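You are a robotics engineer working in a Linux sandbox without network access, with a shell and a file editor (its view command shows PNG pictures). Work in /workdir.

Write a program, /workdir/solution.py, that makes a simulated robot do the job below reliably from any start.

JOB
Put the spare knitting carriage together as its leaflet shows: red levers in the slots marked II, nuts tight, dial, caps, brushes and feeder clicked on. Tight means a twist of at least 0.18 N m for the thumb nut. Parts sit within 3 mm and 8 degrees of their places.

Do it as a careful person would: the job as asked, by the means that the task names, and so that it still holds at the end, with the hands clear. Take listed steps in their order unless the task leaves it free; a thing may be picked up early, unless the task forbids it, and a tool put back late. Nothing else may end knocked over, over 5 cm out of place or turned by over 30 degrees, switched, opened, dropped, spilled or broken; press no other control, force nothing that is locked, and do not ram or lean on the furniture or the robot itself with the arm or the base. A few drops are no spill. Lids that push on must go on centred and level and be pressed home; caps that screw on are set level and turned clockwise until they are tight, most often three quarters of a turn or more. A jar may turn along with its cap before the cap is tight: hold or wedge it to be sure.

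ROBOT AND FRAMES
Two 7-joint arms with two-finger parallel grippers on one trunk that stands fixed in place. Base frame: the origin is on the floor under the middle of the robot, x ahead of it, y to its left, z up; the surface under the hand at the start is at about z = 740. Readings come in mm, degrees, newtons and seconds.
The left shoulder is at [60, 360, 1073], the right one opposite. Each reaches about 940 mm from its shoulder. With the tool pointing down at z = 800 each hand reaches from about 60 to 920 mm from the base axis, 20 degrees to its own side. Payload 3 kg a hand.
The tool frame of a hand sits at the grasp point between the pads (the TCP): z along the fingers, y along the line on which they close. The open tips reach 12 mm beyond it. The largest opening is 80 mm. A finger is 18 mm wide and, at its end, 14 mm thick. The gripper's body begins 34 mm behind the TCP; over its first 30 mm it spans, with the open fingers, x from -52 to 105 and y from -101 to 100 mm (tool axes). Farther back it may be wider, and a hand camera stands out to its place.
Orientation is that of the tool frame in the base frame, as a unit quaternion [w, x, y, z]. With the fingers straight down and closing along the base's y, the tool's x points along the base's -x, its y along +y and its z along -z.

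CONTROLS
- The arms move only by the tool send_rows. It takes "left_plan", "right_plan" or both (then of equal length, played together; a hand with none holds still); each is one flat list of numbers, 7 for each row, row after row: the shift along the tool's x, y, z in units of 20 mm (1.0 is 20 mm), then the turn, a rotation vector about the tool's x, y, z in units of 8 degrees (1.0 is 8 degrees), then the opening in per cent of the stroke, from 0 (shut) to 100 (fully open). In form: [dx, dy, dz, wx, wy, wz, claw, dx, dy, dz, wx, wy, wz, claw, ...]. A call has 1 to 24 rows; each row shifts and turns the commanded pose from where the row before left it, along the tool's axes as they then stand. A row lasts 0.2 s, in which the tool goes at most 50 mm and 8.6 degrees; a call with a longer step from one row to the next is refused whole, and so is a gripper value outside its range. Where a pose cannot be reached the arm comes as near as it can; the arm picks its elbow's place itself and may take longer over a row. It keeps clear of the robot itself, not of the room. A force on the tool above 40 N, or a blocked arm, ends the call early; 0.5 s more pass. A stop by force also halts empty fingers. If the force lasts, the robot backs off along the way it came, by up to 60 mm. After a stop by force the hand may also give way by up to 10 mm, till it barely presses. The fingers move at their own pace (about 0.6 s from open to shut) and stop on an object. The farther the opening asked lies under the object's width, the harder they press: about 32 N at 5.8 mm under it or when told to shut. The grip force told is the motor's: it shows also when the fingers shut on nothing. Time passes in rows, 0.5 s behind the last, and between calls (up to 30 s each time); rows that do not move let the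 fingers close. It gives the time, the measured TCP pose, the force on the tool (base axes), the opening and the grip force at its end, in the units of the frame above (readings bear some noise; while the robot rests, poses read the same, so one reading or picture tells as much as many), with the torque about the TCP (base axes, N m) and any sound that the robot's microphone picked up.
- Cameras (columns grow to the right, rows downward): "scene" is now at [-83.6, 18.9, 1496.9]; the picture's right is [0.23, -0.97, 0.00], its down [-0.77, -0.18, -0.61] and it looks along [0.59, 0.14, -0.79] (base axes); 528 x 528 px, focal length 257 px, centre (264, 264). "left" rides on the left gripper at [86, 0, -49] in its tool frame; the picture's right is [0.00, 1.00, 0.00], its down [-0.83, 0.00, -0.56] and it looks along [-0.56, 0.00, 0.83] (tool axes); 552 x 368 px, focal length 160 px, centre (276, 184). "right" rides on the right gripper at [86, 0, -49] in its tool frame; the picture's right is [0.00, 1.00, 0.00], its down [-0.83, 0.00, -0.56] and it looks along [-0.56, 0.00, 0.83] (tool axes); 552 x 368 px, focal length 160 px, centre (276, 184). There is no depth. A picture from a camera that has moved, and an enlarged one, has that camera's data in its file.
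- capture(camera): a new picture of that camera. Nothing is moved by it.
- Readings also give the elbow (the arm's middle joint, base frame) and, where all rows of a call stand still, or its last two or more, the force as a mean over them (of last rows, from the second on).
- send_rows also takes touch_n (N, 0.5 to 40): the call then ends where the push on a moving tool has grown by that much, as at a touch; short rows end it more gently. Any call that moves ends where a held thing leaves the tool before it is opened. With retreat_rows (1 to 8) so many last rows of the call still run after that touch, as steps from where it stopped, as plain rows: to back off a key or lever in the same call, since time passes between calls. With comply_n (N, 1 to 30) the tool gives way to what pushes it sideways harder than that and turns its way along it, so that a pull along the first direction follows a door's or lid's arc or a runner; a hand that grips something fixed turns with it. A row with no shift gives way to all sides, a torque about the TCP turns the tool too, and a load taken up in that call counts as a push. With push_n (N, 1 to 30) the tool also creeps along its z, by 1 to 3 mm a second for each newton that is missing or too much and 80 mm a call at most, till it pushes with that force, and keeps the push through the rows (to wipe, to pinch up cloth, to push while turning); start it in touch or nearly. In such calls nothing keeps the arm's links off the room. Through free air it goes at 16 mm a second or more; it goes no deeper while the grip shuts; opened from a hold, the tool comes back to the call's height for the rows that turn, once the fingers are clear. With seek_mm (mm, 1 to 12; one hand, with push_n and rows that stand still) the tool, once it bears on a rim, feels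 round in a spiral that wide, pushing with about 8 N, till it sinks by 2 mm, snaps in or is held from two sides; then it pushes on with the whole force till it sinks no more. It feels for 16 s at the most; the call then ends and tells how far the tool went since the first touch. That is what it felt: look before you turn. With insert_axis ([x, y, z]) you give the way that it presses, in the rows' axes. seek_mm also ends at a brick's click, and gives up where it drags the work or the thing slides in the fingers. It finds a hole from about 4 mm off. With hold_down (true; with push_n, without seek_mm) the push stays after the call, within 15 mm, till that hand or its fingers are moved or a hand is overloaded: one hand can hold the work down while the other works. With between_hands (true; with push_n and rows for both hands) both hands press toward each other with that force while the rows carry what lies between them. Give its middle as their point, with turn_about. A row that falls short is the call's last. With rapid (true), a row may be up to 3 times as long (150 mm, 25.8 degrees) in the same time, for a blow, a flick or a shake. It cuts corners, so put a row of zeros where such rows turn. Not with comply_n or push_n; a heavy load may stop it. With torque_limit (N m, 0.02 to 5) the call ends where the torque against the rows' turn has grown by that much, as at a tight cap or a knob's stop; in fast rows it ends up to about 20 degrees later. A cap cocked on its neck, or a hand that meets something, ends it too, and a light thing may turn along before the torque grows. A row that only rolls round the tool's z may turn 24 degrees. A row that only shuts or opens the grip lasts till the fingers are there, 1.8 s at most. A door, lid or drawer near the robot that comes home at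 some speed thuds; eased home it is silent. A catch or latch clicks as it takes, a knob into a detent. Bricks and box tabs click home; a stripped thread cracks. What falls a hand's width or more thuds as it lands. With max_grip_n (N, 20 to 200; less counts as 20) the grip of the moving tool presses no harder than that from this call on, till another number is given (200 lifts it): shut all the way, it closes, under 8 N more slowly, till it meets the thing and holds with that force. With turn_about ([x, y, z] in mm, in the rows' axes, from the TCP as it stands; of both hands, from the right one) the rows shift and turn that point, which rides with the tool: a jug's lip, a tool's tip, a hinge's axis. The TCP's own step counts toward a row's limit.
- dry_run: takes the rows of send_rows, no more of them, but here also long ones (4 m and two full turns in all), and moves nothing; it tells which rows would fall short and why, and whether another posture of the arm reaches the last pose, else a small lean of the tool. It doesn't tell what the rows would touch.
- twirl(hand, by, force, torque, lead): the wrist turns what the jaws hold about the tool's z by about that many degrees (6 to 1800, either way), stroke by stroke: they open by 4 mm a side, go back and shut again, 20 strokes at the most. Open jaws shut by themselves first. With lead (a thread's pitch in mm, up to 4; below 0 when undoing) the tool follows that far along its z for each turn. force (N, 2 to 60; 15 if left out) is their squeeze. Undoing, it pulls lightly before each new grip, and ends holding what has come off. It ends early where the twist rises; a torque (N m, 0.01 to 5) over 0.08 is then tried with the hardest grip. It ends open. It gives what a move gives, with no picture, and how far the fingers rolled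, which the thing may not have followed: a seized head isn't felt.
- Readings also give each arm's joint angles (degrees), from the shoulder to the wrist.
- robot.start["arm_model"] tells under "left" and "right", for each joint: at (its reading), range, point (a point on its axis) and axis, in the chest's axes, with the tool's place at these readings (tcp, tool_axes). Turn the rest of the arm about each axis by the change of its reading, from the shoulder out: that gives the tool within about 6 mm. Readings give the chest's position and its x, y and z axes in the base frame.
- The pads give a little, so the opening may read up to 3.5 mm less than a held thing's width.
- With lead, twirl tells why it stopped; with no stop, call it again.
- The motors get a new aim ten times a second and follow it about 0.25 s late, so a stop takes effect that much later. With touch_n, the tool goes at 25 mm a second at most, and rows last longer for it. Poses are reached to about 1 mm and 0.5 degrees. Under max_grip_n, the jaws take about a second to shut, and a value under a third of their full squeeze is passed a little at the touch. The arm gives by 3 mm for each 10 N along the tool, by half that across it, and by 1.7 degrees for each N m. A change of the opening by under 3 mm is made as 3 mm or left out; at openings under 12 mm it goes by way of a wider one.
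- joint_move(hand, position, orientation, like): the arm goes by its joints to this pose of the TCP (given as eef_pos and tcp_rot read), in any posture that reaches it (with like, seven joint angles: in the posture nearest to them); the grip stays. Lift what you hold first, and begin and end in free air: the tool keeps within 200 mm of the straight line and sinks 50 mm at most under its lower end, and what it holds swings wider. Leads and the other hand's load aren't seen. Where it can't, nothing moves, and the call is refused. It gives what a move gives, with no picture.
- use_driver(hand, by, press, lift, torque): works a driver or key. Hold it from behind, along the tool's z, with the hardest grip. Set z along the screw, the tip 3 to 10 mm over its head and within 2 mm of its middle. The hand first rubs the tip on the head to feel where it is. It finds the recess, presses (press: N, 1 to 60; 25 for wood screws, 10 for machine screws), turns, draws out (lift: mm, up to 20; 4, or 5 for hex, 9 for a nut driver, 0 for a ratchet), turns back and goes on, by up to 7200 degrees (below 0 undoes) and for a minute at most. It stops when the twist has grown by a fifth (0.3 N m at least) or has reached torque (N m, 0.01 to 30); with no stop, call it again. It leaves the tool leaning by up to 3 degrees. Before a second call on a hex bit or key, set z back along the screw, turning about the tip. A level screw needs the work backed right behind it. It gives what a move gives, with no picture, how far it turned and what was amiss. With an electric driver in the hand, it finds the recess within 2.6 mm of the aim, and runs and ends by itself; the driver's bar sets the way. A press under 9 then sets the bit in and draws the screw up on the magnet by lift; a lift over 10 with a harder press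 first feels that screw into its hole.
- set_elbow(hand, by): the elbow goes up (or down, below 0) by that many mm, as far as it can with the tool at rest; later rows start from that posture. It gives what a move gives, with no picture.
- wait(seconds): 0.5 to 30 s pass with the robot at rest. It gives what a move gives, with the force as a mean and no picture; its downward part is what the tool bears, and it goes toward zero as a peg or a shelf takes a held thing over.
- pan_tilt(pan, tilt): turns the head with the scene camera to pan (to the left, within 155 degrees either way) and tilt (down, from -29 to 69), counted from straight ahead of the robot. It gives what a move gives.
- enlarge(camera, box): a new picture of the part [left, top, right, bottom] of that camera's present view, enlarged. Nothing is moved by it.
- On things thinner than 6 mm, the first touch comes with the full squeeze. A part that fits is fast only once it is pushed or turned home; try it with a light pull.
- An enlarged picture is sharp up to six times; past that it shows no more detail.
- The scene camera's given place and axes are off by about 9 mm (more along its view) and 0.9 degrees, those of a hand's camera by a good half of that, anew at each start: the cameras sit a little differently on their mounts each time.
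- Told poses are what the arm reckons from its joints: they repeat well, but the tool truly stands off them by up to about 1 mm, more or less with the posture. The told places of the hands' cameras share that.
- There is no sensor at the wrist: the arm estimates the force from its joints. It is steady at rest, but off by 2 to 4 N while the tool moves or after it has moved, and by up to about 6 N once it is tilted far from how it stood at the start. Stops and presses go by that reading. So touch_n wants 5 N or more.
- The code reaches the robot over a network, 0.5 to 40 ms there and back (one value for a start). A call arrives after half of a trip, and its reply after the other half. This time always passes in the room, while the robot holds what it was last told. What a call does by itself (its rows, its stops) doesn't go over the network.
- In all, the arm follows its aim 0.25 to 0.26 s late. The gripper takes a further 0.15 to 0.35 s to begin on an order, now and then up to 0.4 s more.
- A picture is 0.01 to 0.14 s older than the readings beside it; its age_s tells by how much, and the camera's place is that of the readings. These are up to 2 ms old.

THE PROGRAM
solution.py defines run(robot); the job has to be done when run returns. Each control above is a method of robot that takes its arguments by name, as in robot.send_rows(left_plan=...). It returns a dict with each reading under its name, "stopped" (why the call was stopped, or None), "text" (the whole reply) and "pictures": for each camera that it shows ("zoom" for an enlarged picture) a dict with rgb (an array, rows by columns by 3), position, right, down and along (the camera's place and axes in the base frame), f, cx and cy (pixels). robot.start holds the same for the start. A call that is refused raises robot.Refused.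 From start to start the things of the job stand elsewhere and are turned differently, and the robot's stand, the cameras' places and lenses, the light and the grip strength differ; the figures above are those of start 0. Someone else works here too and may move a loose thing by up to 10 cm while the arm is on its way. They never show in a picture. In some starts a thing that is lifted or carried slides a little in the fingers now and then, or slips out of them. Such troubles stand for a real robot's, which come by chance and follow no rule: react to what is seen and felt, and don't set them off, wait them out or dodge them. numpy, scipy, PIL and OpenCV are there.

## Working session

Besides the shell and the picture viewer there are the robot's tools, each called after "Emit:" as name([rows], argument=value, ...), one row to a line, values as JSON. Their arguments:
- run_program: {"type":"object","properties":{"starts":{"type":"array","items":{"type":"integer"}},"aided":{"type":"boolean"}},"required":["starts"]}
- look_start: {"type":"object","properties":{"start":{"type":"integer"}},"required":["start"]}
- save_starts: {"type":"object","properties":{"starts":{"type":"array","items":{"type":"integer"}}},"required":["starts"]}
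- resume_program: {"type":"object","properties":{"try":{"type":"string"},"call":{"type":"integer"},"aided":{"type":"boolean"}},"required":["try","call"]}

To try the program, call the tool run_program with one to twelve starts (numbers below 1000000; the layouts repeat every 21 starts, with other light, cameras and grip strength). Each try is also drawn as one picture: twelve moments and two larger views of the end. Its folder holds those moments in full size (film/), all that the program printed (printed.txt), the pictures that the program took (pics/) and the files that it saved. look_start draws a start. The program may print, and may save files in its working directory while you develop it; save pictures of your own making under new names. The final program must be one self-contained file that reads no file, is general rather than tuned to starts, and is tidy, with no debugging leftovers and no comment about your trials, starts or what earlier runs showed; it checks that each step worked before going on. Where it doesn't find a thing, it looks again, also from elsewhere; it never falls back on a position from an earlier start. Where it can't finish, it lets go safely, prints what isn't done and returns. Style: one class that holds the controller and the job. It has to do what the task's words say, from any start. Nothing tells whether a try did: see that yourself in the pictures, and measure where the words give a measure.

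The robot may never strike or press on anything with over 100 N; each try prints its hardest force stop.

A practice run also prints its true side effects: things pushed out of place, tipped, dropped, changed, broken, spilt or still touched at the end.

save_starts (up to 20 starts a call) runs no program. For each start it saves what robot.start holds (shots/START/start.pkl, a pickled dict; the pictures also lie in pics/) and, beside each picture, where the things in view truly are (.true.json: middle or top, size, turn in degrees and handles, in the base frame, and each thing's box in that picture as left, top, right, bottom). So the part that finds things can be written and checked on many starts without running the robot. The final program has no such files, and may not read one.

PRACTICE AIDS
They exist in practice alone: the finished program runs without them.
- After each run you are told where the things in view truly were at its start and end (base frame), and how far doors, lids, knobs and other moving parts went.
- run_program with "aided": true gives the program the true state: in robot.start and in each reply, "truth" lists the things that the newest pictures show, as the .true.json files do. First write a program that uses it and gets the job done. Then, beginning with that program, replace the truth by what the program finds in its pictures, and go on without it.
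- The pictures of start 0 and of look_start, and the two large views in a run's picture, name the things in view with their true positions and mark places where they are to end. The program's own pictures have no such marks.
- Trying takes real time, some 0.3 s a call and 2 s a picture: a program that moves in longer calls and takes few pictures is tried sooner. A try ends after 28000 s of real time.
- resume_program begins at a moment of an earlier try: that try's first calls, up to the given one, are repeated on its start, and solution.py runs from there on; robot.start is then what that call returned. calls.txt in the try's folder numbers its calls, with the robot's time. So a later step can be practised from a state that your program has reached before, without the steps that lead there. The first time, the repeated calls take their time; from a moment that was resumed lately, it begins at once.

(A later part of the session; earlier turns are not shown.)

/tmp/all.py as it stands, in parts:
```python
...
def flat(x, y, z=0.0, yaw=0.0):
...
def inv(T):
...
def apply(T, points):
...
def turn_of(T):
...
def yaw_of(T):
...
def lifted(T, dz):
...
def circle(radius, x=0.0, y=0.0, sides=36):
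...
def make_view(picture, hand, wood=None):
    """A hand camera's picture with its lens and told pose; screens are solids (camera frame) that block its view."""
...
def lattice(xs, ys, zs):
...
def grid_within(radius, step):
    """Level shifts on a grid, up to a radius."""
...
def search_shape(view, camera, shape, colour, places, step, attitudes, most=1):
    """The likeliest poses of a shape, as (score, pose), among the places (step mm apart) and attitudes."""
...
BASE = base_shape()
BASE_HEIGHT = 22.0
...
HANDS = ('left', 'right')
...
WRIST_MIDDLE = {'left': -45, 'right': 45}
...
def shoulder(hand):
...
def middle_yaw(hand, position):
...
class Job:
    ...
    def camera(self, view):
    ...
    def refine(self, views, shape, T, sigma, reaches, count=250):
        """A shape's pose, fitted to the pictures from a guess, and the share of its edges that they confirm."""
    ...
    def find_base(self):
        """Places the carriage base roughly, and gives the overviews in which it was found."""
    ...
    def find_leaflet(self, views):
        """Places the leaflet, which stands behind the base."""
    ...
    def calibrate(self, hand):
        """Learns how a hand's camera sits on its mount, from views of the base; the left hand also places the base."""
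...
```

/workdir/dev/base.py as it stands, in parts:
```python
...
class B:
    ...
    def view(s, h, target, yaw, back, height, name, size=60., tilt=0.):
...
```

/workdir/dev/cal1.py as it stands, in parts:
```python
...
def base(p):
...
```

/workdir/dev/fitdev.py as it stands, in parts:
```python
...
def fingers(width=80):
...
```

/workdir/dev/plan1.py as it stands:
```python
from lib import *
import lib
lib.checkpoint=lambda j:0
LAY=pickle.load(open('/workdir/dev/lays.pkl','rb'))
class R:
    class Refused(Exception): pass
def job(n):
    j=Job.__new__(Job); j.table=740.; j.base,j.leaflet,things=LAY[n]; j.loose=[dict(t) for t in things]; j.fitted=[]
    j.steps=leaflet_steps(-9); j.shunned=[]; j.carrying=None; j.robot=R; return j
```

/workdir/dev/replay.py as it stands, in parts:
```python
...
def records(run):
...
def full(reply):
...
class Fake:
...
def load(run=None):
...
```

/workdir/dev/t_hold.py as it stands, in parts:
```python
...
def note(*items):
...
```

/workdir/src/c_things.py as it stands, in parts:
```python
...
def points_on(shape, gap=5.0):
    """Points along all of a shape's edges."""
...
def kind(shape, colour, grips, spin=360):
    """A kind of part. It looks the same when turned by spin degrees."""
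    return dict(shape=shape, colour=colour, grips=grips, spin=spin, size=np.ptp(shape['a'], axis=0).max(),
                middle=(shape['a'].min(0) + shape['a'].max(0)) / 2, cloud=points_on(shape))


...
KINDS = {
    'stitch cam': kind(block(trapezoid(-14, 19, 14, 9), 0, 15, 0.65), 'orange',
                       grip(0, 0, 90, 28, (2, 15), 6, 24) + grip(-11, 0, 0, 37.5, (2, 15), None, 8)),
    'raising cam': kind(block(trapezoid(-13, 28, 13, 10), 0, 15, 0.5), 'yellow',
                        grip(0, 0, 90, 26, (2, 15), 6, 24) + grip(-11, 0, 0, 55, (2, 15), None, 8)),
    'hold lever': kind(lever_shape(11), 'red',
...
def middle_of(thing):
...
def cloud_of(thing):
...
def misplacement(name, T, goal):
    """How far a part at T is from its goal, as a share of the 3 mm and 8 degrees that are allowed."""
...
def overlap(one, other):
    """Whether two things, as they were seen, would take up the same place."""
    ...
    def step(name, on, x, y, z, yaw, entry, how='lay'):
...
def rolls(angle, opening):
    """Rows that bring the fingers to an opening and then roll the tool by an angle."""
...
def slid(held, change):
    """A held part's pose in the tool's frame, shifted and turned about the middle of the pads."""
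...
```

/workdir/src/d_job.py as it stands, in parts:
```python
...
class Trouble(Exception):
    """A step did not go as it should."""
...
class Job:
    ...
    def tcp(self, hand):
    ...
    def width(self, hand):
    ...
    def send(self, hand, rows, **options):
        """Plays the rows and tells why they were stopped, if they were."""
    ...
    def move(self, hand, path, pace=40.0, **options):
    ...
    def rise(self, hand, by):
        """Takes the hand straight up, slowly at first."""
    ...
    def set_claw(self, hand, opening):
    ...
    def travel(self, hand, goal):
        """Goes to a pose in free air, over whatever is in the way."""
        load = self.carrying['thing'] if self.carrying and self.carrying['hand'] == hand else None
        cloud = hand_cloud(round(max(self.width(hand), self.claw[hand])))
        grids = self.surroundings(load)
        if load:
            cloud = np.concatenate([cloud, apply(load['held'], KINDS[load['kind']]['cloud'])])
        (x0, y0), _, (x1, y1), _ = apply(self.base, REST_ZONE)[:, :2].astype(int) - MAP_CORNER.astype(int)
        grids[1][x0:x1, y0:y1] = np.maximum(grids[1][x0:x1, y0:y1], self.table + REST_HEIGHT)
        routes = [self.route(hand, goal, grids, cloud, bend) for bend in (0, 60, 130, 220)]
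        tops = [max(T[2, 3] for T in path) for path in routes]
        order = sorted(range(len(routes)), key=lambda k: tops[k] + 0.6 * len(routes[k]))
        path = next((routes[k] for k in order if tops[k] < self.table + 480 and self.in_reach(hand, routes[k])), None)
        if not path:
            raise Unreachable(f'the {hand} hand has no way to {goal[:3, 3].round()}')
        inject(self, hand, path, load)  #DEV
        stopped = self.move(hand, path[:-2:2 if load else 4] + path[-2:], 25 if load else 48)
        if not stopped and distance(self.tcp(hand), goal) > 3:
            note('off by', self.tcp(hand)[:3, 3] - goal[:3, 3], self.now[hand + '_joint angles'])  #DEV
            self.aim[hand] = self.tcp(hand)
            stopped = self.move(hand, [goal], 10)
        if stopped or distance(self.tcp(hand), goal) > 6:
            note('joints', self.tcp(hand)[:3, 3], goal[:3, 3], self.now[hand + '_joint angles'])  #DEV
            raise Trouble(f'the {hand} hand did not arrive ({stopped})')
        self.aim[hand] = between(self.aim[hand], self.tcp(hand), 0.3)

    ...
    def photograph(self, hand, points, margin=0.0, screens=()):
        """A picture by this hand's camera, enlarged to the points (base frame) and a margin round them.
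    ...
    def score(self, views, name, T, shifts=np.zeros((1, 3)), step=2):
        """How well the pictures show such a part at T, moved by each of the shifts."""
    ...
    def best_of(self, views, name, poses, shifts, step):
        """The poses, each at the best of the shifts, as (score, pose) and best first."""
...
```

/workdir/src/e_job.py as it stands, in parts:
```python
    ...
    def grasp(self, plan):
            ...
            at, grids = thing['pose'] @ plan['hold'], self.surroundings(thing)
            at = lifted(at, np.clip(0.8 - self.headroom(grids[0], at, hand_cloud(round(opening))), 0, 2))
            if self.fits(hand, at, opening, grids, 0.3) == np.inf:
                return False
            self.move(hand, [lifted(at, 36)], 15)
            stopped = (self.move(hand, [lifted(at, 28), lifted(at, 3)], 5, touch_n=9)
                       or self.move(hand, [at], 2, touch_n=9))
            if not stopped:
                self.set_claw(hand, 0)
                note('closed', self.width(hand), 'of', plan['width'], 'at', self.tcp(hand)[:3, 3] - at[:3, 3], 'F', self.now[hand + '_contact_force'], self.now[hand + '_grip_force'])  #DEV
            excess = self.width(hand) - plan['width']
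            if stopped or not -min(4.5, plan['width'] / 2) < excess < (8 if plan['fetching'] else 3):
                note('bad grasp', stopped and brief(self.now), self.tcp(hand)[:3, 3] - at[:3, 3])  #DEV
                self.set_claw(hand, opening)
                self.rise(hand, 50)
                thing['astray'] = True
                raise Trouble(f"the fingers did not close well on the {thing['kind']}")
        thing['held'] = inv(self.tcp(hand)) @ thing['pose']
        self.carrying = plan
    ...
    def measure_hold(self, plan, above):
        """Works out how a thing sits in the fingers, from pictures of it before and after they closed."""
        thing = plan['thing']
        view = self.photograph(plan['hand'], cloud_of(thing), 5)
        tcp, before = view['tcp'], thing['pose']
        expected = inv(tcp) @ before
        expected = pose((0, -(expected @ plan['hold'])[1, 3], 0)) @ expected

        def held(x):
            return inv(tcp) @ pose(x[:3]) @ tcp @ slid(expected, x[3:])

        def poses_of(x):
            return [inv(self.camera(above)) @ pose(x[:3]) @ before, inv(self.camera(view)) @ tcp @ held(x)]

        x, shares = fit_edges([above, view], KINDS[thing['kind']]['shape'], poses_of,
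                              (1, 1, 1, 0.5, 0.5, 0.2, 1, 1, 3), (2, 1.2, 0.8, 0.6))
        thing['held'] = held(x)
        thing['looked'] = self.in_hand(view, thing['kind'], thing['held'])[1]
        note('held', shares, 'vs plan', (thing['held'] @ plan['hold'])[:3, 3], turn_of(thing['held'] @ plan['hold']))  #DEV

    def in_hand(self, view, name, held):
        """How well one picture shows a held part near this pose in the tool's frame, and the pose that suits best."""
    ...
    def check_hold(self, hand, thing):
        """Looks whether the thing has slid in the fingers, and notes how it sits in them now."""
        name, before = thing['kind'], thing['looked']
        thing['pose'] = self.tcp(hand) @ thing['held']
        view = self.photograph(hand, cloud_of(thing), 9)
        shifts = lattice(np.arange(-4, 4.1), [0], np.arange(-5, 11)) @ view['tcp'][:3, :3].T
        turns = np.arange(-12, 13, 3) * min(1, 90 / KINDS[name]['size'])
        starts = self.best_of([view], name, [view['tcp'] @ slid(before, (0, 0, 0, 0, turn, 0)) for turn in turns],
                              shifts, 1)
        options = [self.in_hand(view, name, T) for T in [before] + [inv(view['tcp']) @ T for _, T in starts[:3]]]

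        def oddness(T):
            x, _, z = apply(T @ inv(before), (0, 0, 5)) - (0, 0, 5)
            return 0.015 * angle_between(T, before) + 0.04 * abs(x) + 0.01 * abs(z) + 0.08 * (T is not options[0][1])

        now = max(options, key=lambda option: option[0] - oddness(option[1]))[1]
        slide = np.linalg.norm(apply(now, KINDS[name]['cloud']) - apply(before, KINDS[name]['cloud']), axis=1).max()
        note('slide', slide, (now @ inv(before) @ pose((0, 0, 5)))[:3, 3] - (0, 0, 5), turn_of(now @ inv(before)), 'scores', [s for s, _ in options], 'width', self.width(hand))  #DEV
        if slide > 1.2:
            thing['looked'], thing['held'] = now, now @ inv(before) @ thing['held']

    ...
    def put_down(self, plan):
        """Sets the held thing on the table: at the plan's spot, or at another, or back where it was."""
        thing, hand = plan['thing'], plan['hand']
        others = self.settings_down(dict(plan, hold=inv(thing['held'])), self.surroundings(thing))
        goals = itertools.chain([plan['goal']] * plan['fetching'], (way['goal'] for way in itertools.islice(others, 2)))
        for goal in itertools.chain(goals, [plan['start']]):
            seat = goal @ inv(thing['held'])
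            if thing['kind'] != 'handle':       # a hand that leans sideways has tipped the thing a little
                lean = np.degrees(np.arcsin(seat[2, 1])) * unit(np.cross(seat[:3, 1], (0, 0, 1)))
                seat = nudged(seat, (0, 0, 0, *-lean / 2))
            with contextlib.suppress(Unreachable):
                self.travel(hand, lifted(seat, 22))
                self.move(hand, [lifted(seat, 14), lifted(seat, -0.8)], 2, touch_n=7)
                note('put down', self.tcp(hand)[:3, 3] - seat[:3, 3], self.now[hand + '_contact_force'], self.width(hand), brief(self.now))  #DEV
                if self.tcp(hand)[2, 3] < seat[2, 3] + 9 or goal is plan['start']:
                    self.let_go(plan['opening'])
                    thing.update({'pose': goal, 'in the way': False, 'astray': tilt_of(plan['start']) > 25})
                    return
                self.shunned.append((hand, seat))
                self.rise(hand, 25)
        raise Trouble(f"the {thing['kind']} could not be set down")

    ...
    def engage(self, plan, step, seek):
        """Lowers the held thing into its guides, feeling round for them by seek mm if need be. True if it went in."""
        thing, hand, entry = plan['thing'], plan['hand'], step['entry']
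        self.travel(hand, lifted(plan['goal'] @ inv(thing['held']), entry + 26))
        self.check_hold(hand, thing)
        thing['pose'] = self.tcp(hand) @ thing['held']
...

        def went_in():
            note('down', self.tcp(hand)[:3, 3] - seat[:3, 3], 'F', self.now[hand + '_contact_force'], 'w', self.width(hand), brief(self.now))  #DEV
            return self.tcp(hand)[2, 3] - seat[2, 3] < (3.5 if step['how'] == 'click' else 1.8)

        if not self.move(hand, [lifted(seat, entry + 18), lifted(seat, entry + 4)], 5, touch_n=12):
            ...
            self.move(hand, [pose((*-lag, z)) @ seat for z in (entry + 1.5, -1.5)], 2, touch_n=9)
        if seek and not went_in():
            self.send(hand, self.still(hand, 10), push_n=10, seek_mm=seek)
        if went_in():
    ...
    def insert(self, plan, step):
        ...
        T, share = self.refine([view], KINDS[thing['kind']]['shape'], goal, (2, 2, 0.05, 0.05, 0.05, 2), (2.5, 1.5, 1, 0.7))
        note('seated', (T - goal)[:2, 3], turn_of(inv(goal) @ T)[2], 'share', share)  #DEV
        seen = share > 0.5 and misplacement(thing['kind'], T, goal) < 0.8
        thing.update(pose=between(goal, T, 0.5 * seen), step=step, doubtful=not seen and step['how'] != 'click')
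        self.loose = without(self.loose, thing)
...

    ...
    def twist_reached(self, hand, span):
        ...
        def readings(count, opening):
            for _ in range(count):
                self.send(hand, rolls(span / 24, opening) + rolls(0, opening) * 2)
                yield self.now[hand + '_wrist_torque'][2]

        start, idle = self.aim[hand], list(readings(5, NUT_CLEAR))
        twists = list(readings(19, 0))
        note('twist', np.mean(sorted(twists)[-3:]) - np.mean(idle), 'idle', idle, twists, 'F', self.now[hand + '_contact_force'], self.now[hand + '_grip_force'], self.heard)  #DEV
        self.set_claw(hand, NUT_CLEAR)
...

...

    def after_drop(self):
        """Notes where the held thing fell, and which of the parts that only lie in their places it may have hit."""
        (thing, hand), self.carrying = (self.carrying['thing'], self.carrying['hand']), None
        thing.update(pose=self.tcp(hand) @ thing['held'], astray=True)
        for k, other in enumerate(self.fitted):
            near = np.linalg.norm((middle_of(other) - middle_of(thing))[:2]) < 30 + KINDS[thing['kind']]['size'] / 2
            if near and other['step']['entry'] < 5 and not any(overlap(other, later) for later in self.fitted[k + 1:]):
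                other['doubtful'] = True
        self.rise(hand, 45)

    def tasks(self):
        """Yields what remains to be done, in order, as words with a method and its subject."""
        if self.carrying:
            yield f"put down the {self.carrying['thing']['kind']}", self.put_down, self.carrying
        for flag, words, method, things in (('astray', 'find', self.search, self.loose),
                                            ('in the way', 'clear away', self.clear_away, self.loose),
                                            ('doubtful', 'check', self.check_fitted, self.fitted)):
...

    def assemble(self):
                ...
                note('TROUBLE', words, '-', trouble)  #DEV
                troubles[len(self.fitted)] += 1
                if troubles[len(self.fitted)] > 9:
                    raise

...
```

```bash
cd /workdir && cp -r src dev/src_v2 && python3 - <<'EOF'
import re
def sub(fn, old, new):
    s=open(fn).read(); assert s.count(old)==1, (fn, old[:60], s.count(old)); open(fn,'w').write(s.replace(old,new))
D,E,C='src/d_job.py','src/e_job.py','src/c_things.py'
sub(C,'''    """A kind of part. It looks the same when turned by spin degrees."""
    return dict(shape=shape, colour=colour, grips=grips, spin=spin, size=np.ptp(shape['a'], axis=0).max(),
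                middle=(shape['a'].min(0) + shape['a'].max(0)) / 2, cloud=points_on(shape))
''','''    """A kind of part. It looks the same when turned by spin degrees, and may sink by sag in the fingers."""
    size = np.ptp(shape['a'], axis=0).max()
    return dict(shape=shape, colour=colour, grips=grips, spin=spin, size=size, sag=12 + size / 15,
                middle=(shape['a'].min(0) + shape['a'].max(0)) / 2, cloud=points_on(shape))
''')
sub(D,'''            cloud = np.concatenate([cloud, apply(load['held'], KINDS[load['kind']]['cloud'])])
''','''            part = KINDS[load['kind']]
            shadow = apply(self.tcp(hand) @ load['held'], part['cloud'])
            shadow[:, 2] = shadow[:, 2].min() - part['sag']
            cloud = np.concatenate([cloud, apply(load['held'], part['cloud']), apply(inv(self.tcp(hand)), shadow)])
''')
sub(E,'''        thing['looked'] = self.in_hand(view, thing['kind'], thing['held'])[1]
''','''        thing['clarity'], thing['looked'] = self.in_hand(view, thing['kind'], thing['held'])
''')
sub(E,'''        view = self.photograph(hand, cloud_of(thing), 9)
        shifts = lattice(np.arange(-4, 4.1), [0], np.arange(-5, 11)) @ view['tcp'][:3, :3].T
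        turns = np.arange(-12, 13, 3) * min(1, 90 / KINDS[name]['size'])
        starts = self.best_of([view], name, [view['tcp'] @ slid(before, (0, 0, 0, 0, turn, 0)) for turn in turns],
                              shifts, 1)
        options = [self.in_hand(view, name, T) for T in [before] + [inv(view['tcp']) @ T for _, T in starts[:3]]]
''','''        view = self.photograph(hand, cloud_of(thing), 12)
        turns = np.arange(-15, 16, 3) * min(1, 90 / KINDS[name]['size'])
        poses, starts = [view['tcp'] @ slid(before, (0, 0, 0, 0, turn, 0)) for turn in turns], [before]
        for xs, zs in ((np.arange(-4, 5), np.arange(-5, 8)), (np.arange(-8, 9), np.arange(8, 21))):
            shifts = lattice(xs, [0], zs) @ view['tcp'][:3, :3].T
            starts += [inv(view['tcp']) @ T for _, T in self.best_of([view], name, poses, shifts, 1)[:3]]
        options = [self.in_hand(view, name, T) for T in starts]
''')
sub(E,'''        now = max(options, key=lambda option: option[0] - oddness(option[1]))[1]
''','''        clarity, now = max(options, key=lambda option: option[0] - oddness(option[1]))
''')
sub(E,''''scores', [s for s, _ in options], 'width', self.width(hand))  #DEV
''',''''scores', thing['clarity'], [s for s, _ in options], 'width', self.width(hand))  #DEV
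        if clarity < thing['clarity'] - 0.5:
            raise Trouble(f'it is not clear how the {name} sits in the fingers')
''')
sub(E,'''        for goal in itertools.chain(goals, [plan['start']]):
''','''        sag = KINDS[thing['kind']]['sag']
        for tried, goal in enumerate(itertools.chain(goals, [plan['start']])):
''')
sub(E,'''                self.travel(hand, lifted(seat, 22))
                self.move(hand, [lifted(seat, 14), lifted(seat, -0.8)], 2, touch_n=7)
''','''                self.travel(hand, lifted(seat, sag + 12))
                self.move(hand, [lifted(seat, sag + 4), lifted(seat, -0.8)], 2, touch_n=7)
''')
sub(E,'''                if self.tcp(hand)[2, 3] < seat[2, 3] + 9 or goal is plan['start']:
''','''                if self.tcp(hand)[2, 3] < seat[2, 3] + 9 or tried or goal is plan['start']:
''')
sub(E,'''        self.travel(hand, lifted(plan['goal'] @ inv(thing['held']), entry + 26))
''','''        self.travel(hand, lifted(plan['goal'] @ inv(thing['held']), entry + 12 + KINDS[thing['kind']]['sag']))
''')
sub(E,'''            return self.tcp(hand)[2, 3] - seat[2, 3] < (3.5 if step['how'] == 'click' else 1.8)
''','''            x, y, z = (self.tcp(hand) - seat)[:3, 3]
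            return np.hypot(x, y) < 3.5 and z < (3.5 if step['how'] == 'click' else 1.8)
''')
sub(E,'''        if seek and not went_in():
''','''        if seek and not went_in() and self.tcp(hand)[2, 3] < seat[2, 3] + entry + 3:
''')
sub(E,'''        note('seated', (T - goal)[:2, 3], turn_of(inv(goal) @ T)[2], 'share', share)  #DEV
        seen = share > 0.5 and misplacement(thing['kind'], T, goal) < 0.8
''','''        note('seated', (T - goal)[:2, 3], turn_of(inv(goal) @ T)[2], 'share', share, 'score', self.score([view], thing['kind'], T)[0])  #DEV
        seen = share > 0.5 and misplacement(thing['kind'], T, goal) < 0.6
''')
sub(E,'''                self.send(hand, rolls(span / 24, opening) + rolls(0, opening) * 2)
''','''                self.send(hand, rolls(span / 24, opening)[1:])
''')
sub(E,'''        twists = list(readings(19, 0))
''','''        self.set_claw(hand, 0)
        twists = list(readings(19, 0))
''')
sub(E,'''    def after_drop(self):
        """Notes where the held thing fell, and which of the parts that only lie in their places it may have hit."""
        (thing, hand), self.carrying = (self.carrying['thing'], self.carrying['hand']), None
        thing.update(pose=self.tcp(hand) @ thing['held'], astray=True)
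        for k, other in enumerate(self.fitted):
            near = np.linalg.norm((middle_of(other) - middle_of(thing))[:2]) < 30 + KINDS[thing['kind']]['size'] / 2
            if near and other['step']['entry'] < 5 and not any(overlap(other, later) for later in self.fitted[k + 1:]):
                other['doubtful'] = True
        self.rise(hand, 45)
''','''    def after_knock(self):
        """Notes which of the parts that only lie in their places the held thing may have hit."""
        thing = self.carrying['thing']
        thing['pose'] = self.tcp(self.carrying['hand']) @ thing['held']
        for k, other in enumerate(self.fitted):
            near = np.linalg.norm((middle_of(other) - middle_of(thing))[:2]) < 40 + KINDS[thing['kind']]['size'] / 2
            if near and other['step']['entry'] < 5 and not any(overlap(other, later) for later in self.fitted[k + 1:]):
                other['doubtful'] = True

    def after_drop(self):
        self.after_knock()
        plan, self.carrying = self.carrying, None
        plan['thing']['astray'] = True
        self.rise(plan['hand'], 45)
''')
sub(E,'''                troubles[len(self.fitted)] += 1
''','''                if self.carrying:
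                    self.after_knock()
                troubles[len(self.fitted)] += 1
''')
EOF
sed -n 1,60p runs/024_start19/notes.txt | cut -c1-220; sed -n 1,200p runs/024_start4/notes.txt | grep -n -A25 "MOVE 7 cover" | head -60 | cut -c1-250
```

```text
 30   39s red -9 0.21
 30   39s red 6 0.11
 59   83s END real 76.85 cpu 18.52
83:260  435s MOVE 7 cover fit left cost 1.62 [0 0 0] from [665.53 486.55 740.51] to [638.33 150.60 762.44] tilts 0.02 0.00
84-265  443s sight score 0.76 share 0.88 moved [-1.05 1.41 0.55] tilt 0.02
85-269  450s closed 47.50 of 48 at [0.15 -0.40 0.74] F [1.20 0.20 -0.50] 36.80
86-270  450s held [0.88 0.69] vs plan [0.67 -0.03 0.35] [-0.18 0.03 -0.13]
87-272  454s joints [686.90 234.50 842.40] [675.99 150.50 847.29] [15.20 33.30 -3.70 107.20 -0.20 39.40 7.80]
88-272  454s TROUBLE fit a cover - the left hand did not arrive (stopped in row 17 (left hand): the force on the tool passed its limit at 46 N (the readings are from after the stop); the commanded pose is now the measured one)
89-275  462s put down [-0.84 -0.62 6.31] [1.00 0.70 0.30] 47.50 touch stops so far: 1, the hardest at 46 N
90:278  466s MOVE 7 cover fit left cost 10.05 [0 0 0] from [672.11 527.21 740.44] to [638.33 150.60 762.44] tilts 0.00 0.00
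91-281  470s sight score 0.64 share 0.86 moved [0.15 -0.47 0.42] tilt 0.05
92-285  477s closed 13.50 of 14 at [-0.86 -0.20 -0.46] F [0.80 0.00 0.40] 37.20
93-286  477s held [0.84 0.82] vs plan [0.28 0.02 -0.75] [-0.20 0.03 0.07]
94-288  481s joints [690.30 299.40 839.60] [675.30 150.19 849.20] [-8.90 34.00 15.20 107.80 -14.40 40.40 -81.50]
95-288  481s TROUBLE fit a cover - the left hand did not arrive (stopped in row 15 (left hand): the force on the tool passed its limit at 47 N (the readings are from after the stop); the commanded pose is now the measured one)
96-291  487s put down [-0.19 1.57 2.10] [0.90 1.50 3.40] 13.50  stops so far: 2, the hardest at 47 N
97:294  491s MOVE 7 cover fit left cost 15.59 [0 0 0] from [647.11 477.21 740.44] to [638.33 150.60 762.44] tilts 0.00 0.00
98-298  499s sight score 0.81 share 0.82 moved [2.86 9.10 0.45] tilt 0.03
99-302  505s closed 13.50 of 14 at [-0.43 0.44 0.61] F [0.00 0.00 -0.30] 37.10
100-303  505s held [0.82 0.82] vs plan [0.19 -0.18 0.54] [-0.11 0.01 0.15]
101-306  510s slide 0.50 [0.33 0.15 -0.17] [0.14 -0.04 0.02] scores [1.62 1.62 1.31 1.62] width 13.50
102-307  510s carriage [0.04 -0.17 0.06] 0.03 share 0.67
103-309  516s down [0.41 -0.31 10.32] F [1.60 -2.60 -1.70] w 13.50 touch stops so far: 2, the hardest at 47 N
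104-313  519s slide 8.91 [0.34 0.01 -0.15] [-1.26 -4.32 0.04] scores [1.59 1.59 1.57 1.24] width 13.50
105-314  519s carriage [-0.04 -0.30 0.03] -0.19 share 0.72
106-316  525s down [0.35 -0.39 9.11] F [2.50 0.40 0.00] w 13.50 touch stops so far: 2, the hardest at 47 N
107-317  542s down [-0.45 -1.29 9.21] F [7.30 1.90 0.40] w 13.50  the left tool went since the first touch: [-0.8, -1.1, 0.1] | stops so far: 2, the hardest at 47 N
108-321  545s slide 9.77 [0.04 -0.05 -0.31] [1.48 -4.72 0.72] scores [0.62 1.11 1.54 0.84] width 13.50
109-322  545s carriage [0.30 -1.32 0.07] 0.04 share 0.74
110-324  550s down [-0.42 0.11 9.57] F [1.10 0.80 0.10] w 13.50 touch stops so far: 2, the hardest at 47 N
111-325  567s down [0.58 0.81 9.47] F [6.60 -2.80 3.50] w 13.50  the left tool went since the first touch: [0.4, 0.6, 0.0] | stops so far: 2, the hardest at 47 N
112-326  570s TROUBLE fit a cover - the cover did not go into its place
113-328  574s off by [-1.51 -4.13 -0.93] [32.60 13.00 6.00 151.50 23.50 19.60 55.30]
114-330  579s put down [0.99 0.37 1.07] [2.30 2.00 4.10] 13.50  stops so far: 2, the hardest at 47 N
115:333  583s MOVE 7 cover fit left cost 7.24 [0 0 0] from [355.38 139.04 740.44] to [638.62 148.81 762.44] tilts 0.00 0.00
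116-337  594s sight score 0.64 share 0.71 moved [1.11 -0.32 0.69] tilt 0.01
117-341  600s closed 47.50 of 48 at [0.27 0.19 -0.62] F [2.00 -0.50 -0.40] 37.20
118-342  600s held [0.72 0.82] vs plan [-0.24 -0.13 -0.51] [-0.30 -0.26 -0.12]
119-345  606s slide 0.18 [-0.03 -0.00 0.04] [0.01 0.08 0.02] scores [1.12 1.12 1.12 1.15] width 47.50
120-346  606s carriage [0.20 1.55 0.42] -0.02 share 0.88
121-348  610s down [0.54 0.88 16.07] F [2.00 1.10 -0.80] w 47.80 touch stops so far: 2, the hardest at 47 N
122-352  614s slide 2.83 [-0.09 0.04 0.03] [0.48 -1.53 0.12] scores [1.11 1.12 1.11 0.89] width 47.80
123-353  614s carriage [-0.10 0.27 0.43] 0.00 share 0.90
124-355  619s down [0.08 0.62 14.04] F [1.60 0.60 0.40] w 47.80 touch stops so far: 2, the hardest at 47 N
125-356  636s down [2.58 0.02 13.24] F [1.00 1.00 1.10] w 47.80  it sank and bears again, or is held from two sides; the commanded pos the left tool went since the first touch: [2.4, -0.4, -0.6] | stops so far: 2, the hardest at 47 N
126-360  639s slide 8.07 [0.04 0.00 -0.04] [0.98 -4.79 1.11] scores [0.88 1.19 0.93 0.91] width 47.80
127-361  639s carriage [1.38 -0.78 0.40] -0.00 share 0.89
128-363  644s down [-0.55 1.02 16.22] F [1.10 -0.20 0.60] w 47.80 touch stops so far: 2, the hardest at 47 N
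129-364  655s down [-2.05 1.02 13.52] F [2.80 0.30 0.10] w 47.80  it sank and bears again, or is held from two sides; the commanded pos the left tool went since the first touch: [-1.7, 0.0, -2.4] | stops so far: 2, the hardest at 47 N
130-365  658s TROUBLE fit a cover - the cover did not go into its place
131-368  665s put down [0.22 -0.51 1.21] [1.40 -0.10 0.70] 47.80  stops so far: 2, the hardest at 47 N
132:371  669s MOVE 7 cover fit right cost 11.44 [0 0 0] from [347.11 127.21 740.44] to [640.10 149.85 762.44] tilts 0.00 0.00
133-378  686s sight score 0.56 share 0.69 moved [0.26 0.16 -0.20] tilt 0.01
134-382  693s closed 47.80 of 48 at [-0.06 -0.84 -0.14] F [-1.20 1.50 0.80] 37.10
135-383  693s held [0.72 0.70] vs plan [-0.20 0.21 -0.18] [-0.05 -0.23 0.09]
136-386  698s slide 0.23 [0.14 -0.03 0.03] [-0.00 0.00 0.05] scores [1.27 1.27 1.26 1.24] width 47.80
137-387  698s carriage [-1.35 1.41 0.03] 0.10 share 0.95
138-389  702s down [0.55 -0.23 14.64] F [-0.40 0.10 -1.20] w 47.80 touch stops so far: 2, the hardest at 47 N
139-393  706s slide 1.89 [0.14 -0.10 -0.01] [0.26 -1.08 -0.05] scores [1.16 1.16 1.16 0.93] width 47.80
140-394  706s carriage [-0.00 0.54 0.17] 0.03 share 0.93
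141-396  711s down [0.29 -0.41 14.25] F [0.00 0.40 -0.70] w 47.80 touch stops so far: 2, the hardest at 47 N
142-397  718s down [0.49 -2.11 12.65] F [-0.80 2.00 -0.90] w 47.80  it sank and bears again, or is held from two sides; the commanded pos the right tool went since the first touch: [0.1, -1.7, -1.4] | stops so far: 2, the hardest at 47 N
```

```bash
cd /workdir/dev && cat path.py | head -30; python3 calls.py ../runs/024_start4 269 275 | cut -c1-260; grep -n " base " ../runs/024_start4/notes.txt | cut -c1-200
```

```text
import sys; from replay import *; from lib import *
run,k=sys.argv[1],int(sys.argv[2]); R=records(run); a=R[k][1]; h='left' if 'left_plan' in a else 'right'
p=next(R[i][2] for i in range(k-1,0,-1) if isinstance(R[i][2],dict) and h+'_eef_pos' in R[i][2]); w,x,y,z=p[h+'_tcp_rot']
T=pose(p[h+'_eef_pos'],Rotation.from_quat([x,y,z,w]).as_rotvec(degrees=True))
for i,row in enumerate(np.reshape(a[h+'_plan'],(-1,7))):
    T=T@pose(20*row[:3],8*row[3:6]); print(i+1,T[:3,3].round(),round(yaw_of(T@DOWN)),end=' | ')
print(R[k][2]['text'][:900])
269 send_rows left 3 {} t450 [699.9 476.4 779.3] F [ 1.2  0.2 -0.5] w 47.5 J   
270 enlarge {'camera': 'left', 'box': [35, 37, 518, 360]} 
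271 dry_run {} every row is in reach
272 send_rows left 21 {} t454 [686.9 234.5 842.4] F [ 1.5  3.4 -1.1] w 48.2 J  stopped in row 17 (left hand): the force on the tool passed its limit  
273 dry_run {} every row is in reach
274 send_rows left 18 {} t459 [707.1 515.  798.9] F [ 1.2  0.  -0.7] w 47.5 J   
275 send_rows left 13 {'touch_n': 7} t462 [707.2 515.3 784.6] F [1.  0.7 0.3] w 47.5 J  stopped in row 11 (left hand): the force on the tool changed by as muc 
3: 45   60s base [639.32 149.89 762.44] -0.33 leaflet [162.25 5.84 -22.00] 0.06
```

```bash
cd /workdir/dev && python3 path.py ../runs/024_start4 272; echo; python3 path.py ../runs/024_start4 288 | head -3; ls ../runs/024_start4 | head -20; ls ../runs/024_start4/film
```

```text
1 [700. 476. 789.] -18 | 2 [698. 457. 789.] -17 | 3 [697. 438. 789.] -16 | 4 [696. 419. 795.] -15 | 5 [695. 409. 803.] -14 | 6 [694. 400. 811.] -14 | 7 [693. 381. 811.] -13 | 8 [691. 361. 823.] -12 | 9 [690. 342. 823.] -11 | 10 [688. 323. 832.] -10 | 11 [687. 304. 832.] -9 | 12 [685. 285. 832.] -8 | 13 [684. 266. 832.] -7 | 14 [682. 246. 832.] -6 | 15 [681. 227. 834.] -5 | 16 [680. 208. 838.] -4 | 17 [678. 189. 842.] -3 | 18 [677. 170. 846.] -2 | 19 [675. 151. 849.] 0 | 20 [675. 151. 849.] 0 | 21 [675. 151. 849.] 0 | t: 454.4
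left_eef_pos: [686.9, 234.5, 842.4]
left_tcp_rot: [0.005, 0.039, 0.999, 0.018]
left_contact_force: [1.5, 3.4, -1.1]
left_wrist_torque: [-0.01, 0.08, -0.14]
left_gripper_width: 48.2
left_grip_force: 37.6
left_joint angles: [15.2, 33.3, -3.7, 107.2, -0.2, 39.4, 7.8]
left_elbow: [294.9, 301.9, 1292.0]
right_eef_pos: [591.9, -520.4, 1100.8]
right_tcp_rot: [0.0, 0.0, 1.0, -0.002]
right_contact_force: [-1.4, 2.0, -0.6]
right_wrist_torque: [-0.38, -0.2, 0.09]
right_gripper_width: 20.2
right_grip_force: 0.0
right_joint angles: [-57.3, 0.1, 40.5, 114.0, -0.3, 65.9, -16.6]
right_elbow: [138.8, -383.9, 1389.0]
left joints allow a turn about the tool's z of: [250.0, -140.0]
chest position: [-0.1, 0.0, 1073.2]
chest axes: [[1.0, -0.0002, -0.0001], [0.0002, 1.0, -0.0002], [0.0001, 0.0002, 1.0]]
head pan, tilt: [10.7, 48.3]
stops so far: 1, the hardest at 46 N
stopped in row 17 (left hand): th

1 [707. 515. 790.] -108 | 2 [705. 496. 790.] -107 | 3 [703. 477. 790.] -106 | 4 [702. 457. 794.] -105 | 5 [700. 438. 797.] -104 | 6 [698. 419. 801.] -103 | 7 [697. 400. 812.] -102 | 8 [695. 381. 812.] -101 | 9 [693. 361. 824.] -100 | 10 [692. 342. 824.] -99 | 11 [690. 323. 833.] -98 | 12 [688. 304. 833.] -98 | 13 [687. 285. 833.] -97 | 14 [685. 265. 833.] -96 | 15 [683. 246. 833.] -95 | 16 [682. 227. 837.] -94 | 17 [680. 208. 840.] -93 | 18 [678. 188. 844.] -92 | 19 [677. 169. 848.] -91 | 20 [675. 150. 849.] -90 | 21 [675. 150. 849.] -90 | 22 [675. 150. 849.] -90 | t: 480.7
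left_eef_pos: [690.3, 299.4, 839.6]
left_tcp_rot: [-0.007, 0.746, 0.666, 0.003]
calls.txt
f003.jpg
f007.jpg
f015.jpg
f018.jpg
f021.jpg
f024.jpg
f027.jpg
f033.jpg
f036.jpg
f039.jpg
f042.jpg
f045.jpg
f051.jpg
f064.jpg
f077.jpg
f078.jpg
f079.jpg
f080.jpg
f083.jpg
00_0s.png
01_47s.png
02_109s.png
03_158s.png
04_226s.png
05_314s.png
06_391s.png
07_542s.png
08_749s.png
09_924s.png
10_1096s.png
11_1229s.png
```

```bash
cd /workdir/dev && cat > t_cal.py <<'EOF'
import sys; from replay import *
G=load(); globals().update(G)
run=sys.argv[1]
job=G['Job'](Fake(run))
class Stop(Exception): pass
try:
    views=job.find_base(); print('base',job.base[:3,3],yaw_of(job.base))
    job.find_leaflet(views)
    job.calibrate('left'); print('base',job.base[:3,3],'mount',job.mount['left'][:3,3],turn_of(job.mount['left']))
    job.calibrate('right'); print('mount',job.mount['right'][:3,3],turn_of(job.mount['right']))
except (SystemExit,Exception) as e: print('END',repr(e))
EOF
python3 t_cal.py ../runs/024_start19; for r in 023_start0 023_start1 023_start10 023_start16 023_start2 023_start3 024_start4 024_start6; do python3 t_cal.py ../runs/$r | tail -2; done
```

```text
base [687.49 147.14 761.54] -0.03158064830949479
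base [689.12 149.54 761.99] mount [ 0.42  3.53 -8.88] [0.17 0.44 0.17]
END Trouble('the right camera did not get a good view of the base')
base [639.88 149.42 762.26] mount [ 4.89  6.3  -1.47] [0.13 0.58 0.16]
mount [-1.3   3.03 -3.2 ] [ 0.58  0.19 -0.21]
base [638.64 249.91 762.2 ] mount [ 6.4  -1.4   1.25] [-0.17 -0.52 -0.41]
mount [-2.66 -4.83 -4.41] [0.51 0.02 0.51]
base [639.59  49.58 762.44] mount [-0.56 -0.37 -8.01] [-0.1   0.13  0.01]
mount [2.   0.72 4.95] [ 0.45 -0.27 -0.19]
base [639.48 250.04 762.52] mount [ 2.5  -3.62 -4.59] [ 0.04  0.31 -0.07]
mount [-1.28  4.27  7.76] [-0.05  0.27 -0.07]
base [689.06 101.26 761.97] mount [ 4.53  0.57 -7.66] [-0.14  0.12  0.04]
mount [ 0.39  2.42 10.63] [ 0.12 -0.38 -0.08]
base [639.   149.96 762.47] mount [  4.7   -1.87 -10.67] [0.2  0.25 0.4 ]
mount [5.81 4.21 3.79] [ 0.46  0.63 -0.28]
base [639.32 149.89 762.44] mount [ 0.8  -5.55 -2.89] [-0.15  0.03  0.27]
mount [ 9.52 -0.94  8.09] [-0.19 -0.21  0.68]
base [638.76 249.77 762.31] mount [ 1.27  1.   -4.08] [ 0.14  0.28 -0.24]
mount [-4.91 -2.18 -7.87] [-0.15 -0.26 -0.09]
```

```bash
cd /workdir && cat > dev/ed.py <<'EOF'
def sub(fn, old, new):
    fn={'A':'a_geom','B':'b_vision','C':'c_things','D':'d_job','E':'e_job','Z':'z_dev'}[fn]; fn=f'/workdir/src/{fn}.py'
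    s=open(fn).read(); assert s.count(old)==1, (fn, old[:70], s.count(old)); open(fn,'w').write(s.replace(old,new))
EOF
cd dev && python3 - <<'EOF'
from ed import sub
sub('D','''                for _, T in search_shape(view, self.camera(view), BASE, None, grid_within(36, 2) + self.base[:3, 3], 2,
                                         [flat(0, 0, 0, yaw_of(self.base) + turn) for turn in (-1.5, 0, 1.5)]):
                    T, share = self.refine([view], BASE, T, (4, 4, 5, 1, 1, 1.5), (3, 2, 1.2, 0.8), 500)
                    if share > 0.6:
''','''                for _, T in search_shape(view, self.camera(view), BASE, None, places, 2,
                                         [flat(0, 0, 0, yaw_of(self.base) + turn) for turn in (-1.5, 0, 1.5)]):
                    T, share = self.refine([view], BASE, T, (4, 4, 6, 1, 1, 1.5), (3, 3, 2, 1.2, 0.8), 500)
                    note('base view', hand, share, (T - self.base)[:3, 3])  #DEV
                    if share > 0.6:
''')
sub('D','''        facing, side = middle_yaw(hand, self.base[:3, 3]) - WRIST_MIDDLE[hand], np.sign(WRIST_MIDDLE[hand])
''','''        facing, side = middle_yaw(hand, self.base[:3, 3]) - WRIST_MIDDLE[hand], np.sign(WRIST_MIDDLE[hand])
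        places = np.concatenate([grid_within(36, 2) + (0, 0, z) for z in range(-28, 29, 7)]) + self.base[:3, 3]
''')
sub('D','''            found = [(score, T, view) for view in views for score, T in search_shape(
                view, self.camera(view), BASE, None, places, 4, [flat(0, 0, 0, yaw) for yaw in range(-12, 13, 3)])]
            score, T, view = max(found, key=lambda f: f[0], default=(0, None, None))
''','''            found = [(score, T, view) for view in views for score, T in search_shape(
                view, self.camera(view), BASE, None, places, 4, [flat(0, 0, 0, yaw) for yaw in range(-12, 13, 3)])]
            note('base scores', [f[0] for f in found])  #DEV
            score, T, view = max(found, key=lambda f: f[0], default=(0, None, None))
''')
EOF
python3 t_cal.py ../runs/024_start19; for r in 023_start0 023_start1 023_start10 023_start16 023_start2 023_start3 024_start4 024_start6; do python3 t_cal.py ../runs/$r | grep scores; done
```

```text
  0    0s base scores [0.80 0.39]
base [687.49 147.14 761.54] -0.03158064830949479
  0    0s base view left 0.94 [3.85 1.43 -8.69]
  0    0s base view left 0.93 [5.57 -1.38 -7.64]
  0    0s base view left 0.93 [1.19 0.43 -9.19]
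  0    0s base view left 0.93 [-0.53 -0.36 -8.59]
  0    0s base view left 0.94 [0.32 4.19 -8.86]
base [689.12 149.55 762.  ] mount [ 0.4   3.59 -8.87] [0.18 0.44 0.17]
  0    0s joints [695.70 136.70 909.90] [590.00 560.00 1100.00] [5.40 33.00 16.10 97.40 -11.20 51.20 -22.70]
END Trouble('the left hand did not arrive (the arm fell short)')
  0    0s base scores [0.91 0.60]
  0    0s base scores [0.84 0.30]
  0    0s base scores [0.62 0.81]
  0    0s base scores [0.88 0.27]
  0    0s base scores [0.75 0.65]
  0    0s base scores [0.80 0.61]
  0    0s base scores [0.89 0.61]
  0    0s base scores [0.87 0.29]
```

```bash
cd /workdir/dev && cat > t_cal2.py <<'EOF'
from replay import *
G=load(); globals().update(G)
R=records('../runs/024_start19')
job=G['Job'](Fake('../runs/024_start19')); job.base=flat(689.12,149.55,762.,0)
places = np.concatenate([grid_within(36, 2) + (0, 0, z) for z in range(-28, 29, 7)]) + job.base[:3, 3]
import time
for k,(n,a,rep) in enumerate(R):
    if n=='enlarge' and k>12:
        view=make_view(full(rep)['pictures']['zoom'],a['camera']); t0=time.time()
        for s,T in search_shape(view, job.camera(view), BASE, None, places, 2,[flat(0,0,0,t) for t in (-1.5,0,1.5)]):
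            T,share=job.refine([view], BASE, T, (4, 4, 6, 1, 1, 1.5), (3, 3, 2, 1.2, 0.8), 500)
            print(k,a['camera'],round(s,2),round(share,2),(T-job.base)[:3,3],round(time.time()-t0,1))
EOF
python3 t_cal2.py
```

```text
15 left 0.72 0.94 [ 2.22 -0.98 -9.15] 0.7
18 left 0.84 0.93 [ 3.93 -3.79 -8.1 ] 0.6
21 left 0.85 0.93 [-0.44 -1.98 -9.65] 0.6
24 left 0.89 0.93 [-2.16 -2.77 -9.05] 0.6
27 left 0.77 0.94 [-1.32  1.78 -9.33] 0.5
30 left 0.78 0.93 [ 0.1  -3.5  -9.14] 0.5
35 right 0.87 0.92 [-3.16  3.3  14.72] 0.5
38 right 0.8 0.92 [-7.52 -5.16 11.19] 0.4
41 right 0.85 0.94 [-3.32  0.24 15.22] 0.6
44 right 0.89 0.94 [ 2.15 -5.87 13.5 ] 0.6
47 right 0.88 0.9 [ 3.39 -0.8  14.61] 0.4
50 right 0.71 0.94 [-2.79 -5.11 13.69] 0.6
53 right 0.78 0.93 [-8.27 -0.17 12.08] 0.7
56 right 0.74 0.92 [-0.14 -0.65 14.89] 0.6
```

```bash
cd /workdir/dev && python3 - <<'EOF'
from ed import sub
sub('D','''        places = grid_within(330, 4) + (650, 150, self.table + BASE_HEIGHT)
''','''        level = self.table + BASE_HEIGHT
        places = np.concatenate([grid_within(330, 4) + (650, 150, level + z) for z in (-14, 0, 14)])
''')
sub('D','''                self.base = self.refine([view], BASE, T, (4, 4, 0.5, 0.05, 0.05, 2), (4, 2.5, 1.5))[0]
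''','''                T = self.refine([view], BASE, T, (4, 4, 5, 0.05, 0.05, 2), (4, 2.5, 1.5))[0]
                self.base = flat(*T[:2, 3], level, yaw_of(T))
''')
sub('D','(6, 6, 6, 1, 1, 1, *placed)','(6, 6, 9, 1, 1, 1, *placed)')
EOF
cat > t_lay.py <<'EOF'
from plan1 import *
im=np.full((760,1400,3),255,np.uint8)
P=lambda x,y:(int(900-y),int(1050-x))
rows=[]
for n in range(20):
    b,l,things=LAY[n]
    print(n,'base',b[:2,3].round(),'leaf',(inv(b)@l)[:2,3].round(),round(yaw_of(l),1),end=' | ')
    for t in things:
        p=middle_of(t); d=min(np.linalg.norm((p-shoulder(h))[:2]) for h in HANDS)
        q=p-b[:3,3]+(640,150,0)
        cv2.circle(im,P(*q[:2]),4 if KINDS[t['kind']]['size']<100 else 9,(0,0,255) if d>800 else (0,120,0),-1 if KINDS[t['kind']]['size']<100 else 1)
        if d>800: print(t['kind'],p[:2].round(),int(d),end=', ')
    print()
cv2.rectangle(im,P(640-94,150-126),P(640+84,150+126),(0,0,0)); cv2.rectangle(im,P(640+160,150-214),P(640+300,150+214),(255,0,0)); cv2.line(im,P(995,-500),P(995,900),(0,0,0))
cv2.imwrite('/tmp/m.png',im)
EOF
python3 t_lay.py
```

```text
0 base [635. 144.] leaf [173.  -6.] -0.0 | brush [ 900. -127.] 871, 
1 base [633. 248.] leaf [140. -42.] 6.0 | brush [ 860. -213.] 813, slip lever [879. -38.] 880, handle [865. 552.] 827, 
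2 base [691.  96.] leaf [158.  -6.] 1.0 | hold lever [ 886. -181.] 844, hold lever [813. -10.] 830, handle [930. 427.] 872, 
3 base [645. 152.] leaf [140.  18.] 4.0 | dial [ 906. -192.] 862, handle [854. 479.] 802, 
4 base [646. 151.] leaf [158.   3.] -2.0 | dial [ 887. -117.] 862, hold lever [ 856. -244.] 804, handle [877. 497.] 828, 
5 base [638. 146.] leaf [158.   6.] 2.0 | hold lever [ 842. -152.] 809, nut [ 874. -347.] 814, 
6 base [638. 247.] leaf [161.  -3.] -0.0 | handle [841. 644.] 831, feeder [887. -40.] 886, 
7 base [640. 148.] leaf [134.  45.] -0.0 | stitch cam [881. -91.] 864, slip lever [ 891. -191.] 848, handle [863. 521.] 818, 
8 base [638. 150.] leaf [170. -12.] -1.0 | handle [863. 492.] 813, 
9 base [639. 248.] leaf [149. -18.] -0.0 | handle [889. 590.] 860, slip lever [860. -58.] 855, 
10 base [637.  49.] leaf [161.  30.] -2.0 | slip lever [ 912. -181.] 870, hold lever [ 923. -377.] 862, brush [ 902. -322.] 843, 
11 base [681. 140.] leaf [137. -30.] -5.0 | nut [ 858. -146.] 825, brush [ 888. -306.] 829, brush [ 893. -247.] 841, 
12 base [635. 157.] leaf [155.  -6.] 1.0 | ring [ 905. -152.] 870, handle [856. 480.] 804, 
13 base [637. 300.] leaf [161. -39.] 5.0 | dial [ 859. -118.] 834, hold lever [825. -13.] 840, handle [873. 592.] 845, 
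14 base [636. 200.] leaf [149.  12.] 2.0 | brush [806. -41.] 811, handle [893. 518.] 847, 
15 base [631. 149.] leaf [170.  -9.] 2.0 | dial [ 919. -194.] 875, brush [ 858. -161.] 822, feeder [ 892. -112.] 867, 
16 base [642. 247.] leaf [161.  48.] -0.0 | cap [800. -32.] 809, nut [ 864. -133.] 835, hold lever [871.   7.] 884, handle [872. 593.] 844, 
17 base [633. 248.] leaf [158.   9.] 1.0 | cap [856. -64.] 849, cap [ 880. -139.] 849, handle [863. 625.] 845, 
18 base [642. 148.] leaf [155.   6.] -0.0 | stitch cam [ 870. -116.] 845, stitch cam [ 844. -190.] 802, handle [889. 500.] 840, 
19 base [689. 140.] leaf [161.   6.] 3.0 | nut [ 901. -190.] 858, hold lever [ 830. -100.] 812, feeder [ 893. -282.] 836, handle [926. 454.] 871, 
```

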